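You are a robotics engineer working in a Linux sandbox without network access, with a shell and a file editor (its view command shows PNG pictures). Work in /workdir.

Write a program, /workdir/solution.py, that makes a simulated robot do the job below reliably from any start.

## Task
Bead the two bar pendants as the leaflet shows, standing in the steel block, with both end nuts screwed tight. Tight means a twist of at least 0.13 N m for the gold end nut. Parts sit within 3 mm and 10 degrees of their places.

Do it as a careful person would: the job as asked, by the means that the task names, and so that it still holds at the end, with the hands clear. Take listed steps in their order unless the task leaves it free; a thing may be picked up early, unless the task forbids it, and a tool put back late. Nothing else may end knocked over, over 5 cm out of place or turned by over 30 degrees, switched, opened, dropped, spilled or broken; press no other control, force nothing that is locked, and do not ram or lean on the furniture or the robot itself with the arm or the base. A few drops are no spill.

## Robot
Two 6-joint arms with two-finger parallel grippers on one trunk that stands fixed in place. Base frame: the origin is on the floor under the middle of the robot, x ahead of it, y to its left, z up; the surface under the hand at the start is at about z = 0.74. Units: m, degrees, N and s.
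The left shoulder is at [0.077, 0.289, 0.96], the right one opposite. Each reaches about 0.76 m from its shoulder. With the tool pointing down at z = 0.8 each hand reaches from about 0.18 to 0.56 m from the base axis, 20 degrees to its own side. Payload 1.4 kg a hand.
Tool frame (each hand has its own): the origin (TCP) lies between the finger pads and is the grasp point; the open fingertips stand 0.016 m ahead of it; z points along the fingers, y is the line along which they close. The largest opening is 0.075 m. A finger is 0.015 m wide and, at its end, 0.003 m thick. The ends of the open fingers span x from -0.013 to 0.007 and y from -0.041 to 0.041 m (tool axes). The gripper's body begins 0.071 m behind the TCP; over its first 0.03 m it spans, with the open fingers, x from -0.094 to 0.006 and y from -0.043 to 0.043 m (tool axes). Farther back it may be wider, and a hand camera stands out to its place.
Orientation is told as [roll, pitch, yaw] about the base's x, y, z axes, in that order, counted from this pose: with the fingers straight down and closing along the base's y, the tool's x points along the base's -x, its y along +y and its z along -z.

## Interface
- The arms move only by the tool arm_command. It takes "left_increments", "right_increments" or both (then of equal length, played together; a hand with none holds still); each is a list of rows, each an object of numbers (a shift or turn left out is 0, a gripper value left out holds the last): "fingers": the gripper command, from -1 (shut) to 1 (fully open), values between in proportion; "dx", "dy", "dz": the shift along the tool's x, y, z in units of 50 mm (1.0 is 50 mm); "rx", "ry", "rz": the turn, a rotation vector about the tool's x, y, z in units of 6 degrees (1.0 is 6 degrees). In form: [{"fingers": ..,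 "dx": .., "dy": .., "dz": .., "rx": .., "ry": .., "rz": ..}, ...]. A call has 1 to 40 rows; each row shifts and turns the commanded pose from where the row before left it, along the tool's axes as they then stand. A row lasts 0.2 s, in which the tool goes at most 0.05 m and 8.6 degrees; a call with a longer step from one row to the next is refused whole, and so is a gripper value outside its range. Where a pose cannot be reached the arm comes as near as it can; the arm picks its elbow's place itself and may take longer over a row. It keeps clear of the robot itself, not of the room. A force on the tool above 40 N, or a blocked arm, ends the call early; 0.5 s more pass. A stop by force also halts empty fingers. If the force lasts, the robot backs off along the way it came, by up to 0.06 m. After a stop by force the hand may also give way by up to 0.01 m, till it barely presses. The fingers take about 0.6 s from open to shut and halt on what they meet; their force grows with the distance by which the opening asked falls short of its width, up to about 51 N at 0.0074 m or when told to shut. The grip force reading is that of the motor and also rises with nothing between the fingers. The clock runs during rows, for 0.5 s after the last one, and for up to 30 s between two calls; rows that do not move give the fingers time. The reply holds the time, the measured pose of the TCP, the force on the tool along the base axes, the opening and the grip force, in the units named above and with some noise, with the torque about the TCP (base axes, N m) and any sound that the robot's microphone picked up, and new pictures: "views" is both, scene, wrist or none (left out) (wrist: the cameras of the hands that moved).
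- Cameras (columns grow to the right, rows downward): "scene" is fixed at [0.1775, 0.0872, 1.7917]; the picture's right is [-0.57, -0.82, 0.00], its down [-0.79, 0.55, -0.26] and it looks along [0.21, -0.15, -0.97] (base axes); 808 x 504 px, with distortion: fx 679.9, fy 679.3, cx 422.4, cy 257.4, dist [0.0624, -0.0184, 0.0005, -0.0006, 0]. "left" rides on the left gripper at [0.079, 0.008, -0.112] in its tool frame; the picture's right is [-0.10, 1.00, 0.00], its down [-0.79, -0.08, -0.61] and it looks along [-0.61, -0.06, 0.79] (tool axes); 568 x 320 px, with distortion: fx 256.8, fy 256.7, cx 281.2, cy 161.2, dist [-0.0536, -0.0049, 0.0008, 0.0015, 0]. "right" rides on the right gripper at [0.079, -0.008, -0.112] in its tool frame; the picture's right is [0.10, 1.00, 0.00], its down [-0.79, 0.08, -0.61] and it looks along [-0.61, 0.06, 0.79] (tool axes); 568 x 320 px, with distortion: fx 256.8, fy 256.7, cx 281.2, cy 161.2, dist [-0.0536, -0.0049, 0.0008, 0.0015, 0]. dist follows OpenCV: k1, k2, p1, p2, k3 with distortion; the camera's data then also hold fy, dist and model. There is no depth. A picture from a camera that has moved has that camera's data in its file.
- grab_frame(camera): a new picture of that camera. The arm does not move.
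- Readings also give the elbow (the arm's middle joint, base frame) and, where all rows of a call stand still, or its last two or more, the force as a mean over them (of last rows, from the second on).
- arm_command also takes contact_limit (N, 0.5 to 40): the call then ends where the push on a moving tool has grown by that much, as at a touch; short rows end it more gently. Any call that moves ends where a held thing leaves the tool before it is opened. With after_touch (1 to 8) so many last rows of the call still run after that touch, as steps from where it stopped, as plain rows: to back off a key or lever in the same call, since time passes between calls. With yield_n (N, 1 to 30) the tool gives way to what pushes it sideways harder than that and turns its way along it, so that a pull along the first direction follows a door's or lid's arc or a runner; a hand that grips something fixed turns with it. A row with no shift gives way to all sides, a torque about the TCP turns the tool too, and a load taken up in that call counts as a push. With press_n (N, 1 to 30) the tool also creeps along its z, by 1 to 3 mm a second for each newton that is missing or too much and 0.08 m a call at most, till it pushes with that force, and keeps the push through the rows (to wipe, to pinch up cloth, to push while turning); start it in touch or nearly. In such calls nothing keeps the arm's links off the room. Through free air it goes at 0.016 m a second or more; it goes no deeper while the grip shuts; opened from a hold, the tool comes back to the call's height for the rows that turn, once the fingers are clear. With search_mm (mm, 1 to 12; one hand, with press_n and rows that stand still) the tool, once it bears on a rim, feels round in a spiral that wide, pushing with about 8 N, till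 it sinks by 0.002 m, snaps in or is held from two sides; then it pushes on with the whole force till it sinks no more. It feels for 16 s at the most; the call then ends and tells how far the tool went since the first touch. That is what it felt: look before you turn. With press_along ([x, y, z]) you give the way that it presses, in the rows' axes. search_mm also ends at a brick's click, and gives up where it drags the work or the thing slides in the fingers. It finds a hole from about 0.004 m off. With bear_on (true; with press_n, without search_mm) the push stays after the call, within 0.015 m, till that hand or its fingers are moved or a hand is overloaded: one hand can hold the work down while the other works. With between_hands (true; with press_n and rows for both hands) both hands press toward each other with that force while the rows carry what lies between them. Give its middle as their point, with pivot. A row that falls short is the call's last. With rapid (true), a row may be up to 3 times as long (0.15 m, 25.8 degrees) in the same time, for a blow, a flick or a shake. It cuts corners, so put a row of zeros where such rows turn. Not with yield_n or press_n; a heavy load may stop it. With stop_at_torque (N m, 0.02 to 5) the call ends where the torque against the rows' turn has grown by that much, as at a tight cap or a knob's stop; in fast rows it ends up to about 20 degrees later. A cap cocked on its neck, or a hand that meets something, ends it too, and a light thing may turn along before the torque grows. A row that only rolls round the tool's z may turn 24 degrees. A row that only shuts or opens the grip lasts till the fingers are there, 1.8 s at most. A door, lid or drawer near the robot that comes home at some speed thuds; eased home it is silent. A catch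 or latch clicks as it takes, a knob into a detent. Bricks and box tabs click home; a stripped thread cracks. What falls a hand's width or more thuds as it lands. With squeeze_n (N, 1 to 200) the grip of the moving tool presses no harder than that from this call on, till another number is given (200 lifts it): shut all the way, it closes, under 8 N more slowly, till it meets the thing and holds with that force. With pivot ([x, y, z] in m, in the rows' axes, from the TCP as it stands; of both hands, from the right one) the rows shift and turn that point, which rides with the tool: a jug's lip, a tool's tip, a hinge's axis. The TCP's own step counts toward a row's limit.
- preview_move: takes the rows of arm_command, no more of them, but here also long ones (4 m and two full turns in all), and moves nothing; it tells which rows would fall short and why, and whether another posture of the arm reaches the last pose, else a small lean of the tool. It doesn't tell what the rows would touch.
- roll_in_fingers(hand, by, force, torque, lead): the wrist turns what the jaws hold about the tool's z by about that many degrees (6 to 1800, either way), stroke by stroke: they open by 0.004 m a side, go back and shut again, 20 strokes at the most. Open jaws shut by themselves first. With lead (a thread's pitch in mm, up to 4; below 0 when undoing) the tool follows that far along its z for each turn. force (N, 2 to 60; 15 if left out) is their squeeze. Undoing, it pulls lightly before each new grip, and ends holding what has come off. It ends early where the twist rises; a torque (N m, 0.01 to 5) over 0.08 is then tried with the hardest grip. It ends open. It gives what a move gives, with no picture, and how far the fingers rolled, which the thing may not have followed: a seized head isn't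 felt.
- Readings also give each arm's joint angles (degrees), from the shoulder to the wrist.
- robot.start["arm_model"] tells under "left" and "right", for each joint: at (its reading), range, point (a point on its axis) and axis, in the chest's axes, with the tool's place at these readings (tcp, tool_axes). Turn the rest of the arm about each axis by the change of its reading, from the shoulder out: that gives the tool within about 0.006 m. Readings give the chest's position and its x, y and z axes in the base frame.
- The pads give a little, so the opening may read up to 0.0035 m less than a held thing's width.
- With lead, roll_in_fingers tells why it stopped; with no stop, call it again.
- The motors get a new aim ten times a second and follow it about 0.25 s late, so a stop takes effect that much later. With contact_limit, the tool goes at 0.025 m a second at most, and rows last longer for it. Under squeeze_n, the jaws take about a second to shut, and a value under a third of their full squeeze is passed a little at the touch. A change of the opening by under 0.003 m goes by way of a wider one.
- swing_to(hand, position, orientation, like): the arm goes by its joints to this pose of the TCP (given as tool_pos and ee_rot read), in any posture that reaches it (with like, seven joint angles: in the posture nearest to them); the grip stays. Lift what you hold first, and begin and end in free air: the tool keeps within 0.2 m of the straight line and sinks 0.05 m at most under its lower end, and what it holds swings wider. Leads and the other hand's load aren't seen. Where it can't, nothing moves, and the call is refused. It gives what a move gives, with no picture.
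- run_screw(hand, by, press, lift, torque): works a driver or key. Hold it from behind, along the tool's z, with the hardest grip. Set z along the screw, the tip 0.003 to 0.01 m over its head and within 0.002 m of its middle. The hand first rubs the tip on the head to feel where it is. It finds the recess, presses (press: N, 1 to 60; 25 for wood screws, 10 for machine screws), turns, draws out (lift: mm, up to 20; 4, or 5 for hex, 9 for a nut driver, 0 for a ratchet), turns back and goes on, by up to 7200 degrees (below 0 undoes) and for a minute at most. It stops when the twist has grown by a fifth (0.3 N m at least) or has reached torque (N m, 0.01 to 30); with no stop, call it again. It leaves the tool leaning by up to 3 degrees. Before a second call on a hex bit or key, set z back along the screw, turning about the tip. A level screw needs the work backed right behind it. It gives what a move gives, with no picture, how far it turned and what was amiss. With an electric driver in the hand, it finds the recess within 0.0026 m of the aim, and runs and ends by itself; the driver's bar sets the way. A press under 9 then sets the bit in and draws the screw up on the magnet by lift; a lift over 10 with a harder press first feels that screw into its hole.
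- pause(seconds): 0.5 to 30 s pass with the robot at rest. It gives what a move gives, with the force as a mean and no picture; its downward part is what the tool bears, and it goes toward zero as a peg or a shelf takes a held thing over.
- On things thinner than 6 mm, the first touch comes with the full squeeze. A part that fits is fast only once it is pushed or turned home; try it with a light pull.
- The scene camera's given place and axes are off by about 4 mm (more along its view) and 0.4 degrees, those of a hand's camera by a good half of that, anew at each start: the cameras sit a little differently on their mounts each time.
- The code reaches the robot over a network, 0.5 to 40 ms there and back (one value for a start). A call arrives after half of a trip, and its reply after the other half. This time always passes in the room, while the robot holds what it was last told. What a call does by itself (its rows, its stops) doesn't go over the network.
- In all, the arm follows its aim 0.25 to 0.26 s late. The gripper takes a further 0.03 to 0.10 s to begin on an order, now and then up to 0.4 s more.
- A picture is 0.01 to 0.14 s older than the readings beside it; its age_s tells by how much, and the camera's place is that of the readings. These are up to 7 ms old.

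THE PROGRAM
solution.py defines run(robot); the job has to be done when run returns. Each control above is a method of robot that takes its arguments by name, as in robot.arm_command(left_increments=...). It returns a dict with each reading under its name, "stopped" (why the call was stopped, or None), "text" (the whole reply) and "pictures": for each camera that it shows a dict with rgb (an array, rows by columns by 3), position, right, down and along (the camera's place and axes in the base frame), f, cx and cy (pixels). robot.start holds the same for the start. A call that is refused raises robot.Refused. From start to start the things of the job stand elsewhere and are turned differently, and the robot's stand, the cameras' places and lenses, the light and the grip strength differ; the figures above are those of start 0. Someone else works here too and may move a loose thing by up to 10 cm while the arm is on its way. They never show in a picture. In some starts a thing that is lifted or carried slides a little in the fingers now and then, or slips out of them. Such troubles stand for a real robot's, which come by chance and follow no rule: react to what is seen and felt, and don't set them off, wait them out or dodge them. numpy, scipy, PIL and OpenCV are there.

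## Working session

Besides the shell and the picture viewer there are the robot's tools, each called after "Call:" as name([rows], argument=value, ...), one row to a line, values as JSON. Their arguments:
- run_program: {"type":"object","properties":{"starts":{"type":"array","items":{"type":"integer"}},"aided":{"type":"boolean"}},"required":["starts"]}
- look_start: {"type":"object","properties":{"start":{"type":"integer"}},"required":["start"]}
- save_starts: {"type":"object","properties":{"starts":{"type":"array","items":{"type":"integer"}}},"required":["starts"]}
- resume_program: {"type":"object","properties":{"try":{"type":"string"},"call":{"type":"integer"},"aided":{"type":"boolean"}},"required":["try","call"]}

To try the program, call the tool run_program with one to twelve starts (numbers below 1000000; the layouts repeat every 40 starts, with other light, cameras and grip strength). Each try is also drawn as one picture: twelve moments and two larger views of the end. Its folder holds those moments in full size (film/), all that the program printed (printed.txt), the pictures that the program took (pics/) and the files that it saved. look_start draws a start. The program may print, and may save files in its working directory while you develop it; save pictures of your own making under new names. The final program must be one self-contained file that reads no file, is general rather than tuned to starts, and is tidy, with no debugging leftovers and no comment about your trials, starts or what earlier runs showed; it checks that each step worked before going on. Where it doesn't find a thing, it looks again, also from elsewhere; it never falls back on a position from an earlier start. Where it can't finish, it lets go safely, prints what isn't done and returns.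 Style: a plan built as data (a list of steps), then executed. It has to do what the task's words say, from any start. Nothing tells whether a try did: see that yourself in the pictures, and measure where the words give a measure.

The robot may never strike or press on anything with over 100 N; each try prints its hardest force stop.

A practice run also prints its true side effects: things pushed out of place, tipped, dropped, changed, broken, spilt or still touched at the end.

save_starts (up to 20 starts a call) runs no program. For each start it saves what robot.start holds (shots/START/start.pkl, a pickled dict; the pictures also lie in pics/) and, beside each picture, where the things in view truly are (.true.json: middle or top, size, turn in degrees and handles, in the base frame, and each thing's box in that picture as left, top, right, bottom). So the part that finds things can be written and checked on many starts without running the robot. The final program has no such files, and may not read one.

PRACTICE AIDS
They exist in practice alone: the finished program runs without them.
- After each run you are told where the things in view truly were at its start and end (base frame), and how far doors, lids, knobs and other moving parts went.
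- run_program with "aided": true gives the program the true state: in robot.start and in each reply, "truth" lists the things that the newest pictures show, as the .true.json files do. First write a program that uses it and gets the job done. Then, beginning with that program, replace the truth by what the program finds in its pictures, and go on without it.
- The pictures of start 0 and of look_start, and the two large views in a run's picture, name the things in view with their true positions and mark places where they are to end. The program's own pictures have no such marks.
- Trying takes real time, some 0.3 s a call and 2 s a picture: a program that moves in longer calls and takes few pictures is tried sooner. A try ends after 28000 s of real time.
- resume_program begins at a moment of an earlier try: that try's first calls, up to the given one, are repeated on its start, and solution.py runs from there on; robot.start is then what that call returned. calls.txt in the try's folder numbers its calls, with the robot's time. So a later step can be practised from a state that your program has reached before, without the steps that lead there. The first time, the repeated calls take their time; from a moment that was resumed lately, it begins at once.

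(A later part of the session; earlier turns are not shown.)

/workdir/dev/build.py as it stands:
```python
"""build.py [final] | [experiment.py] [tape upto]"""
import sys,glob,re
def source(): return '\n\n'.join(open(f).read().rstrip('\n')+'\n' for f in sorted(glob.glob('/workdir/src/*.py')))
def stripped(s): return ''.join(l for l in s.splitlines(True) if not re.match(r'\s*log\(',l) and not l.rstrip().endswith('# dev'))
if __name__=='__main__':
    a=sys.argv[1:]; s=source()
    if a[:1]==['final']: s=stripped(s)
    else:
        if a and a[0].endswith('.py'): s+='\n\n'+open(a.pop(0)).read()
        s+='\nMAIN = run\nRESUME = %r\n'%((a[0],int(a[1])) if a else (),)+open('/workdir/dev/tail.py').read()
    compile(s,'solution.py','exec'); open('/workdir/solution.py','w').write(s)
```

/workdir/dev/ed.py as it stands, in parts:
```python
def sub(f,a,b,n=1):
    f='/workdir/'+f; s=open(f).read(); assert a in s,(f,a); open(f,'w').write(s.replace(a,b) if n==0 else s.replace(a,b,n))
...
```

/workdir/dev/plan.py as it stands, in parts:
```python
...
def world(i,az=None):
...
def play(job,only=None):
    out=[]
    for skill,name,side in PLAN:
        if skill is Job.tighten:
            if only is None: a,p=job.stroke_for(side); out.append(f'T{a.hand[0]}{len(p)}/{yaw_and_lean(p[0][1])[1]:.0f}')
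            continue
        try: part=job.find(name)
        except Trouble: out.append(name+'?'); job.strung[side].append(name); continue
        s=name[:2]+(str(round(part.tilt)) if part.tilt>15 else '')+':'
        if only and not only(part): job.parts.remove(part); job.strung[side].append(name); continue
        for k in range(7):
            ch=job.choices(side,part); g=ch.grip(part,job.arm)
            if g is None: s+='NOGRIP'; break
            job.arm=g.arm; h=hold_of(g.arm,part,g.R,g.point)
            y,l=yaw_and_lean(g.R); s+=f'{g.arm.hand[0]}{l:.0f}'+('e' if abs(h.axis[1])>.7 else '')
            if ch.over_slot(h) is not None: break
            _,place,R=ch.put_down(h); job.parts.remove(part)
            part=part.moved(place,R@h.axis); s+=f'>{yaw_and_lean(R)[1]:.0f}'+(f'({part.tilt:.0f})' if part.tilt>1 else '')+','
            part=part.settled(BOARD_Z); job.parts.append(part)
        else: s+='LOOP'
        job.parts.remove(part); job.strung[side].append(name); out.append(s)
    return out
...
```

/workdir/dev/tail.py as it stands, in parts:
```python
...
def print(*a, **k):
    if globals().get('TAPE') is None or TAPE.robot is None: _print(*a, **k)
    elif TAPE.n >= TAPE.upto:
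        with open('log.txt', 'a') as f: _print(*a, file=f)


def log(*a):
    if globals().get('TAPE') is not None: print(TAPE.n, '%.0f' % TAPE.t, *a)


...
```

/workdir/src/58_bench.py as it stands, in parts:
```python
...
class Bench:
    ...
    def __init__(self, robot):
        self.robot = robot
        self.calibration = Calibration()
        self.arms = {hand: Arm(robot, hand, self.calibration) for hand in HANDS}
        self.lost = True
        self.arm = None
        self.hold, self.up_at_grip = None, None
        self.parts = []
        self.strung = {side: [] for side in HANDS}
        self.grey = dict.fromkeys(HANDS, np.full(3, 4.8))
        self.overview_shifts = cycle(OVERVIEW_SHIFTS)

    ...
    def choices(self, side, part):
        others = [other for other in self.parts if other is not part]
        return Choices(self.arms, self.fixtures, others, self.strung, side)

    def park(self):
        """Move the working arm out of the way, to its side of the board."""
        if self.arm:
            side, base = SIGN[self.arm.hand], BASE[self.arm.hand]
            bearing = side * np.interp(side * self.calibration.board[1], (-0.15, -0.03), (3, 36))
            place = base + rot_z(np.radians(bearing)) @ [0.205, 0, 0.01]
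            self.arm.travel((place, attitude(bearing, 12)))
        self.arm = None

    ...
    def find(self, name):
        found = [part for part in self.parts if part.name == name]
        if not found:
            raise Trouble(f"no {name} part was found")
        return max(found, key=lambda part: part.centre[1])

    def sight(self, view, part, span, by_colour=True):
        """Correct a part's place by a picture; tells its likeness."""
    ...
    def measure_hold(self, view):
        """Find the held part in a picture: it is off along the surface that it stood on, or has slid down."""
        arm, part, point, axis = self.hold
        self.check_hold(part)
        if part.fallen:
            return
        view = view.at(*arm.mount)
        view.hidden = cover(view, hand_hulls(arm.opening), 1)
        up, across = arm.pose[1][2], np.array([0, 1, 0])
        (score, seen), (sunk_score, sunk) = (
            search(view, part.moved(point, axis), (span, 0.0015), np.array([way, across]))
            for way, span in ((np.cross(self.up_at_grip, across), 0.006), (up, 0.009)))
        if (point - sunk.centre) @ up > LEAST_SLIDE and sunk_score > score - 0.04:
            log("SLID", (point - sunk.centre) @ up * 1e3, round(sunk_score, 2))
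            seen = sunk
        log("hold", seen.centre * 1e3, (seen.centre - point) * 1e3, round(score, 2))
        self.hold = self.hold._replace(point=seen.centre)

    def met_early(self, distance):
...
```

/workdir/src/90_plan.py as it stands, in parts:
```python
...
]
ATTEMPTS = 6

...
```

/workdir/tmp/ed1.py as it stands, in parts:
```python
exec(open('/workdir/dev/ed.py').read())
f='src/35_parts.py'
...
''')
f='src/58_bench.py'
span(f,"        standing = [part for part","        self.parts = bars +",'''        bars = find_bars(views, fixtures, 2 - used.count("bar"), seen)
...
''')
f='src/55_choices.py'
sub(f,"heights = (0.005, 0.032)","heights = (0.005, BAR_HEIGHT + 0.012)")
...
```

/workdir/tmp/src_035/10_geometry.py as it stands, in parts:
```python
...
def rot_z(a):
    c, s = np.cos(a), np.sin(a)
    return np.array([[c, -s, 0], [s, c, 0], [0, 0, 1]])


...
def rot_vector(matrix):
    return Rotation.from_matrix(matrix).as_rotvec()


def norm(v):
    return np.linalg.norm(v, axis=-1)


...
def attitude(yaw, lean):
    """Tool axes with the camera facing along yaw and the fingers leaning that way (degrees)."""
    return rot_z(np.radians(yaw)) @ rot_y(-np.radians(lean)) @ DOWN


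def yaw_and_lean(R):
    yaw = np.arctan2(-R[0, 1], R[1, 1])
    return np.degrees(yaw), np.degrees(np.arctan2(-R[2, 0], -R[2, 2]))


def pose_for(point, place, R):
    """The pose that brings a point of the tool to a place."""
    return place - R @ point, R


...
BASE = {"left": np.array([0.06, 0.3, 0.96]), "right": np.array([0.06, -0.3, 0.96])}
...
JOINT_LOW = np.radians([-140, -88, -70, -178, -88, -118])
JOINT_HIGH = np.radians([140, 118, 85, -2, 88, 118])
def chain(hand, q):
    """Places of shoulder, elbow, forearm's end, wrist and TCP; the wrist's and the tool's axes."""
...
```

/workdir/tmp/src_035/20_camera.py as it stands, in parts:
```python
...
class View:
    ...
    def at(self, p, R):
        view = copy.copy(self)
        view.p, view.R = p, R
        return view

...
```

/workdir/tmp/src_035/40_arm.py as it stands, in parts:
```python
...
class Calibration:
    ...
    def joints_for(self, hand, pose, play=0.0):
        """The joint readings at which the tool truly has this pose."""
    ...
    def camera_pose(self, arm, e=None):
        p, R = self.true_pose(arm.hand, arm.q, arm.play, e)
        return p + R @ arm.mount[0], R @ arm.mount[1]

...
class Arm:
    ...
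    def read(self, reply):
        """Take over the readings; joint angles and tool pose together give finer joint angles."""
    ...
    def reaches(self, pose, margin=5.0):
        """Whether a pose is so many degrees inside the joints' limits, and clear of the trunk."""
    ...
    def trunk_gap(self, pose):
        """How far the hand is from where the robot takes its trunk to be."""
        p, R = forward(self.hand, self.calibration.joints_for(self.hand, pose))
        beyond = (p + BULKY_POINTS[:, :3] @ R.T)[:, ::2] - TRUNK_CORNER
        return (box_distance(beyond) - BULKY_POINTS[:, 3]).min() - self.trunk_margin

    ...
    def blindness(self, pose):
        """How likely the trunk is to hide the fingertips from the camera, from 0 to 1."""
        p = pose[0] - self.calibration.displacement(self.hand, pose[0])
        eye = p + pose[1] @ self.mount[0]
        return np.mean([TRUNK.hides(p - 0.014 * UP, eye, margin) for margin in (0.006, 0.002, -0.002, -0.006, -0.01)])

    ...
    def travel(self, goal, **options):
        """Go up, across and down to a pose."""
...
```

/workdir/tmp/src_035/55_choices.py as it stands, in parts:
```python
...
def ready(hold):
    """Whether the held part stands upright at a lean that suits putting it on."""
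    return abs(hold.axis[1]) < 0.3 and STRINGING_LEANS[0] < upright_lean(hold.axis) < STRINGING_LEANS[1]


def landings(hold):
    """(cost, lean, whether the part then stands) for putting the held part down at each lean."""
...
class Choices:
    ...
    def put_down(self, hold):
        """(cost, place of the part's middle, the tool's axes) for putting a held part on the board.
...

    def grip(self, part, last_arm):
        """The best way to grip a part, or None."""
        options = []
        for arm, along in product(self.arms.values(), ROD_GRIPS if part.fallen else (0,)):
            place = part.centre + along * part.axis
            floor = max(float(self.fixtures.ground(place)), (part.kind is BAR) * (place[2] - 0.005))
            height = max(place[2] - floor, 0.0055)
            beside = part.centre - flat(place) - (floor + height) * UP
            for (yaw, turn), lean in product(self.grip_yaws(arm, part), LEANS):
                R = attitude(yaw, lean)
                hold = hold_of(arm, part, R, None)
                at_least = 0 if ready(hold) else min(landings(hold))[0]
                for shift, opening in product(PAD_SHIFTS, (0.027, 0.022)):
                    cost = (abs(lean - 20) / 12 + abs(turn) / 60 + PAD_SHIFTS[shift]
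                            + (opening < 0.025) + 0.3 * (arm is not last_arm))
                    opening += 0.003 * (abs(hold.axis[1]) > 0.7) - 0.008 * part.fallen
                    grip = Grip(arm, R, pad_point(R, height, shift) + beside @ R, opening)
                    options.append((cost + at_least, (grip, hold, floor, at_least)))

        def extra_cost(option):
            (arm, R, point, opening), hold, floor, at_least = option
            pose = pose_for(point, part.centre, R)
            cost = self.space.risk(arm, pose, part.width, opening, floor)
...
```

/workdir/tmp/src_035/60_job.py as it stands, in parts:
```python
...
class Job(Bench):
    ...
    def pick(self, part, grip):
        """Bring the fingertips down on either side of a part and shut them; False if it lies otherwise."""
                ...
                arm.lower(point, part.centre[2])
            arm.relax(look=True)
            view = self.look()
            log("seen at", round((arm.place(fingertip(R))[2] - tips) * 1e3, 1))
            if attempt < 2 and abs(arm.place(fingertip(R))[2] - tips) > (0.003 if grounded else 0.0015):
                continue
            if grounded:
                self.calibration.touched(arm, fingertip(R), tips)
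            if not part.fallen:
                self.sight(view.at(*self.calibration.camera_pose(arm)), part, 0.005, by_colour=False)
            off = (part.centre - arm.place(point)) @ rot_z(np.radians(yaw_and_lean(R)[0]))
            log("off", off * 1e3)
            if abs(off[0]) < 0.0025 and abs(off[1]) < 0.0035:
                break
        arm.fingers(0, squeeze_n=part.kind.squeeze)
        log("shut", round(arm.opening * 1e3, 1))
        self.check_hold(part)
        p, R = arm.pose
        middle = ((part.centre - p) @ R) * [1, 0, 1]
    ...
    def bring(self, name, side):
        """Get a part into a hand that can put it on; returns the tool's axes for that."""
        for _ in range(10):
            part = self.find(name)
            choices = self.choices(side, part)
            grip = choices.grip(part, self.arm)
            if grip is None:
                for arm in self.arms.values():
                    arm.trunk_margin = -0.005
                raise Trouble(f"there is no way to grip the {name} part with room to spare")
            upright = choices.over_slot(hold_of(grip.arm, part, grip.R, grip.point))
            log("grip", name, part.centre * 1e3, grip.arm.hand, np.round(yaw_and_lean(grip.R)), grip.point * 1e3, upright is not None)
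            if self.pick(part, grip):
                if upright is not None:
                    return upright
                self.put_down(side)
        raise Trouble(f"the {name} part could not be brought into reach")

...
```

```bash
cd /workdir; cat > tmp/p.py <<'E'
exec(open('/workdir/dev/plan.py').read().split("if __name__")[0])
job=world(9); arm=job.arms['left']
print(np.degrees(JOINT_LOW),np.degrees(JOINT_HIGH))
for r in (0.205,0.22,0.24):
  for dz in (0.01,0.05,0.08,0.11):
    for lean in (12,25,35):
        b=16; pose=(BASE['left']+rot_z(np.radians(b))@[r,0,dz],attitude(b,lean))
        q=job.calibration.joints_for('left',pose)
        print(r,dz,lean,arm.reaches(pose),np.degrees(q).round(),(chain('left',q)[0][1]*1000).round(), (chain('left',q)[0][3]*1000).round())
E
python3 tmp/p.py; sed -n 1,137p src/10_geometry.py | grep -n -A28 "^BASE\|^def chain"| head -90
```

```text
[-140.  -88.  -70. -178.  -88. -118.] [140. 118.  85.  -2.  88. 118.]
0.205 0.01 12 True [ 16. -16.  30. -26.   0.   0.] [  11.  286. 1214.] [ 268.  359. 1140.]
0.205 0.01 25 False [ 16. -28.  39. -35.   0.   0.] [ -41.  271. 1192.] [ 231.  348. 1138.]
0.205 0.01 35 False [ 16. -39.  47. -43.   0.   0.] [ -79.  261. 1166.] [ 203.  340. 1131.]
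0.205 0.05 12 True [ 16. -15.  20. -17.   0.   0.] [  14.  287. 1215.] [ 268.  359. 1180.]
0.205 0.05 25 False [ 16. -27.  29. -27.   0.   0.] [ -36.  273. 1195.] [ 231.  348. 1178.]
0.205 0.05 35 False [ 16. -37.  37. -35.   0.   0.] [ -73.  263. 1171.] [ 204.  340. 1171.]
0.205 0.08 12 True [ 16. -14.  12. -10.   0.   0.] [  20.  289. 1217.] [ 269.  359. 1210.]
0.205 0.08 25 False [ 16. -25.  21. -21.   0.   0.] [ -30.  275. 1199.] [ 232.  348. 1208.]
0.205 0.08 35 False [ 16. -35.  29. -29.   0.   0.] [ -66.  265. 1177.] [ 204.  340. 1201.]
0.205 0.11 12 False [ 16. -11.   3.  -4.   0.   0.] [  29.  291. 1219.] [ 269.  359. 1240.]
0.205 0.11 25 False [ 16. -23.  13. -15.   0.   0.] [ -20.  278. 1203.] [ 232.  348. 1238.]
0.205 0.11 35 False [ 16. -32.  21. -23.   0.   0.] [ -56.  268. 1184.] [ 204.  340. 1231.]
0.22 0.01 12 True [ 16. -12.  27. -27.   0.   0.] [  25.  290. 1218.] [ 282.  363. 1140.]
0.22 0.01 25 False [ 16. -25.  37. -37.   0.   0.] [ -27.  275. 1200.] [ 245.  352. 1138.]
0.22 0.01 35 False [ 16. -35.  45. -45.   0.   0.] [ -66.  265. 1177.] [ 218.  344. 1131.]
0.22 0.05 12 True [ 16. -12.  18. -18.   0.   0.] [  28.  291. 1219.] [ 283.  363. 1180.]
0.22 0.05 25 False [ 16. -24.  28. -29.   0.   0.] [ -23.  277. 1202.] [ 246.  352. 1178.]
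0.22 0.05 35 False [ 16. -33.  35. -37.   0.   0.] [ -61.  266. 1180.] [ 218.  344. 1171.]
0.22 0.08 12 True [ 16. -10.  10. -11.   0.   0.] [  33.  293. 1220.] [ 283.  363. 1210.]
0.22 0.08 25 False [ 16. -22.  20. -22.   0.   0.] [ -17.  278. 1204.] [ 246.  352. 1208.]
0.22 0.08 35 False [ 16. -32.  28. -31.   0.   0.] [ -54.  268. 1185.] [ 218.  344. 1201.]
0.22 0.11 12 False [16. -8.  1. -4.  0.  0.] [  42.  295. 1221.] [ 283.  363. 1240.]
0.22 0.11 25 False [ 16. -20.  11. -16.   0.   0.] [  -8.  281. 1208.] [ 246.  352. 1238.]
0.22 0.11 35 False [ 16. -29.  19. -25.   0.   0.] [ -45.  271. 1190.] [ 218.  344. 1231.]
0.24 0.01 12 True [ 16.  -8.  24. -28.   0.   0.] [  44.  296. 1222.] [ 302.  368. 1140.]
0.24 0.01 25 True [ 16. -20.  34. -39.   0.   0.] [  -8.  281. 1208.] [ 264.  358. 1138.]
0.24 0.01 35 False [ 16. -30.  43. -48.   0.   0.] [ -47.  270. 1189.] [ 237.  350. 1131.]
0.24 0.05 12 True [ 16.  -7.  14. -18.   0.   0.] [  46.  296. 1222.] [ 302.  368. 1180.]
0.24 0.05 25 True [ 16. -19.  25. -30.   0.   0.] [  -5.  282. 1209.] [ 265.  358. 1178.]
0.24 0.05 35 False [ 16. -29.  33. -39.   0.   0.] [ -43.  271. 1191.] [ 237.  350. 1171.]
0.24 0.08 12 True [ 16.  -6.   6. -12.   0.   0.] [  52.  298. 1222.] [ 302.  368. 1210.]
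0.24 0.08 25 True [ 16. -18.  17. -24.   0.   0.] [   0.  283. 1211.] [ 265.  358. 1208.]
0.24 0.08 35 False [ 16. -27.  26. -33.   0.   0.] [ -38.  273. 1194.] [ 237.  350. 1201.]
0.24 0.11 12 False [16. -4. -3. -5.  0.  0.] [  61.  300. 1223.] [ 302.  368. 1240.]
0.24 0.11 25 True [ 16. -16.   9. -17.   0.   0.] [   9.  286. 1214.] [ 265.  358. 1238.]
0.24 0.11 35 False [ 16. -25.  17. -27.   0.   0.] [ -29.  275. 1199.] [ 238.  350. 1231.]
77:BASE = {"left": np.array([0.06, 0.3, 0.96]), "right": np.array([0.06, -0.3, 0.96])}
78-SHOULDER = np.array([0.02, 0, 0])
79-UPPER_ARM = np.array([0, 0, 0.264])
80-FOREARM = np.array([0.245, 0, 0.06])
81-WRIST = np.array([0, 0, -0.074])
82-WRIST_TO_TCP = np.array([0.044, 0, 0.1663])
83-JOINT_SIGNS = {"left": np.array([-1, 1, 1, 1, 1, 1]), "right": np.array([1, 1, 1, 1, -1, -1])}
84-JOINT_ZEROS = np.array([0, 0, 90, 90, 90, 0])
85-JOINT_LOW = np.radians([-140, -88, -70, -178, -88, -118])
86-JOINT_HIGH = np.radians([140, 118, 85, -2, 88, 118])
87-
88-
89:def chain(hand, q):
90-    """Places of shoulder, elbow, forearm's end, wrist and TCP; the wrist's and the tool's axes."""
91-    turn = rot_z(q[0])
92-    shoulder = BASE[hand] + turn @ SHOULDER
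93-    elbow = shoulder + turn @ rot_y(q[1]) @ UPPER_ARM
94-    fore = elbow + turn @ rot_y(q[1] + q[2]) @ FOREARM
95-    wrist_axes = turn @ rot_y(q[1] + q[2] + q[3])
96-    wrist = fore + wrist_axes @ WRIST
97-    axes = wrist_axes @ rot_x(q[4]) @ rot_z(q[5]) @ DOWN
98-    return np.array([shoulder, elbow, fore, wrist, wrist + axes @ WRIST_TO_TCP]), wrist_axes, axes
99-
100-
101-def forward(hand, q):
102-    points, _, axes = chain(hand, q)
103-    return points[4], axes
104-
105-
106-def inverse(hand, pose):
107-    """Joint angles for a pose; out of reach, the elbow comes out straight, beyond its limit."""
108-    wrist = pose[0] - pose[1] @ WRIST_TO_TCP - BASE[hand]
109-    turn = np.arctan2(wrist[1], wrist[0])
110-    m = rot_z(-turn) @ pose[1] @ DOWN
111-    pitch = np.arctan2(m[0, 2], m[2, 2])
112-    end = rot_z(-turn) @ wrist - rot_y(pitch) @ WRIST - SHOULDER
113-    a, b = norm(UPPER_ARM), norm(FOREARM)
114-    bend = np.arccos(np.clip((end @ end - a * a - b * b) / (2 * a * b), -1, 1))
115-    lift = np.arctan2(end[0], end[2]) - np.arctan2(b * np.sin(bend), a + b * np.cos(bend))
116-    elbow = bend - np.arctan2(FOREARM[0], FOREARM[2])
117-    return np.array([turn, lift, elbow, pitch - lift - elbow,
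```

```bash
cd /workdir; cat dev/ed.py; cat > tmp/e1.py <<'E'
exec(open('/workdir/dev/ed.py').read())
sub('58_bench','''[0.205, 0, 0.01]
            self.arm.travel((place, attitude(bearing, 12)))''','''[0.21, 0, 0.07]
            self.arm.travel((place, attitude(bearing, 13)))''')
sub('58_bench','''        self.parts = []
        self.strung''','''        self.parts, self.failed_grips = [], []
        self.strung''')
sub('58_bench','''        log("hold", seen.centre * 1e3, (seen.centre - point) * 1e3, round(score, 2))
        self.hold = self.hold._replace(point=seen.centre)''','''        log("hold", seen.centre * 1e3, (seen.centre - point) * 1e3, round(score, 2))
        if max(score, sunk_score) > 0.18:
            self.hold = self.hold._replace(point=seen.centre)''')
sub('60_job','''            if not part.fallen:
                self.sight(view.at(*self.calibration.camera_pose(arm)), part, 0.005, by_colour=False)''','''            if not part.fallen:
                with suppress(Trouble):     # from so low, the trunk may hide it
                    self.sight(view.at(*self.calibration.camera_pose(arm)), part, 0.005, by_colour=False)''')
sub('60_job','''grip = choices.grip(part, self.arm)''','''grip = choices.grip(part, self.arm, self.failed_grips)''')
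sub('60_job','''            if self.pick(part, grip):
                if upright is not None:
                    return upright
                self.put_down(side)''','''            try:
                taken = self.pick(part, grip)
            except Trouble:
                self.failed_grips.append((grip, part.centre))
                raise
            if taken and upright is not None:
                return upright
            if taken:
                self.put_down(side)''')
sub('55_choices','''    def grip(self, part, last_arm):
        """The best way to grip a part, or None."""
        options = []
''','''    def grip(self, part, last_arm, failures):
        """The best way to grip a part, or None; one like a grip that failed at this place costs more."""
        options, failed = [], [grip for grip, place in failures if norm(place - part.centre) < 0.015]
''')
sub('55_choices','''                at_least = 0 if ready(hold) else min(landings(hold))[0]
''','''                at_least = 0 if ready(hold) else min(landings(hold))[0]
                alike = sum(grip.arm is arm and norm(rot_vector(grip.R @ R.T)) < 0.4 for grip in failed)
''')
sub('55_choices','''+ (opening < 0.025) + 0.3 * (arm is not last_arm))''','''+ (opening < 0.025) + 0.3 * (arm is not last_arm) + 4 * alike ** 2)''')
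sub('90_plan','ATTEMPTS = 6','ATTEMPTS = 8')
E
python3 tmp/e1.py; sed -i 's/ch.grip(part,job.arm)/ch.grip(part,job.arm,job.failed_grips)/' dev/plan.py; grep -n "\.grip(" dev/*.py | cut -c1-200
```

```text
def sub(f,a,b,n=1):
    f='/workdir/'+f; s=open(f).read(); assert a in s,(f,a); open(f,'w').write(s.replace(a,b) if n==0 else s.replace(a,b,n))
def span(f,a,b,new):
    """replace from the start of a up to (not including) b; b=None: to the end"""
    f='/workdir/'+f; s=open(f).read(); i=s.index(a); j=len(s) if b is None else s.index(b,i+1); open(f,'w').write(s[:i]+new+s[j:])
dev/fallen.py:18:        ch=job.choices(side,part); g=ch.grip(part,job.arm)
dev/plan.py:31:            ch=job.choices(side,part); g=ch.grip(part,job.arm,job.failed_grips)Traceback (most recent call last):
  File "/workdir/tmp/e1.py", line 2, in <module>
    sub('58_bench','''[0.205, 0, 0.01]
    ~~~^^^^^^^^^^^^^^^^^^^^^^^^^^^^^^^
                self.arm.travel((place, attitude(bearing, 12)))''','''[0.21, 0, 0.07]
                ^^^^^^^^^^^^^^^^^^^^^^^^^^^^^^^^^^^^^^^^^^^^^^^^^^^^^^^^^^^^^^^^^^^^^
                self.arm.travel((place, attitude(bearing, 13)))''')
                ^^^^^^^^^^^^^^^^^^^^^^^^^^^^^^^^^^^^^^^^^^^^^^^^^^^
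  File "<string>", line 2, in sub
FileNotFoundError: [Errno 2] No such file or directory: '/workdir/58_bench'
```

```bash
cd /workdir; sed -i -E "s#sub\('([0-9]+_[a-z]+)'#sub('src/\1.py'#" tmp/e1.py; python3 tmp/e1.py; sed -i 's/ch.grip(part,job.arm)/ch.grip(part,job.arm,job.failed_grips)/' dev/fallen.py; cat > tmp/p.py <<'E'
exec(open('/workdir/dev/plan.py').read().split("if __name__")[0])
for lay,name,c in ((9,'red',(.2398,.2386,.746)),(20,'yellow',(.211,None,None))):
    job=world(lay); part=job.find(name)
    if c[1] is not None: part.centre=np.array(c)
    print(lay,part.centre,part.tilt)
    for k in range(6):
        ch=job.choices('left',part); g=ch.grip(part,job.arm,job.failed_grips)
        print('  ',g.arm.hand,np.round(yaw_and_lean(g.R)),g.arm.blindness(pose_for(g.point,part.centre,g.R)),round(g.arm.trunk_gap(pose_for(g.point,part.centre,g.R)),3))
        job.failed_grips.append((g,part.centre))
E
python3 tmp/p.py; python3 dev/build.py
```

```text
9 [0.24 0.24 0.75] 0.0
   right [90. 25.] 0.0 0.014
   right [90. 25.] 0.0 0.014
   left [-75.   6.] 0.0 0.012
   left [-45.  -7.] 0.0 0.018
   left [-15.  -7.] 0.0 0.012
   left [60. -0.] 0.0 0.014
20 [ 0.21 -0.11  0.75] 0.0
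   right [30. -7.] 0.0 0.012
   left [-30.  -7.] 0.0 0.014
   right [ -0. -15.] 0.0 0.022
   left [ -0. -15.] 0.0 0.025
   right [-30.  -7.] 0.0 0.013
   left [30. -7.] 0.0 0.014
```

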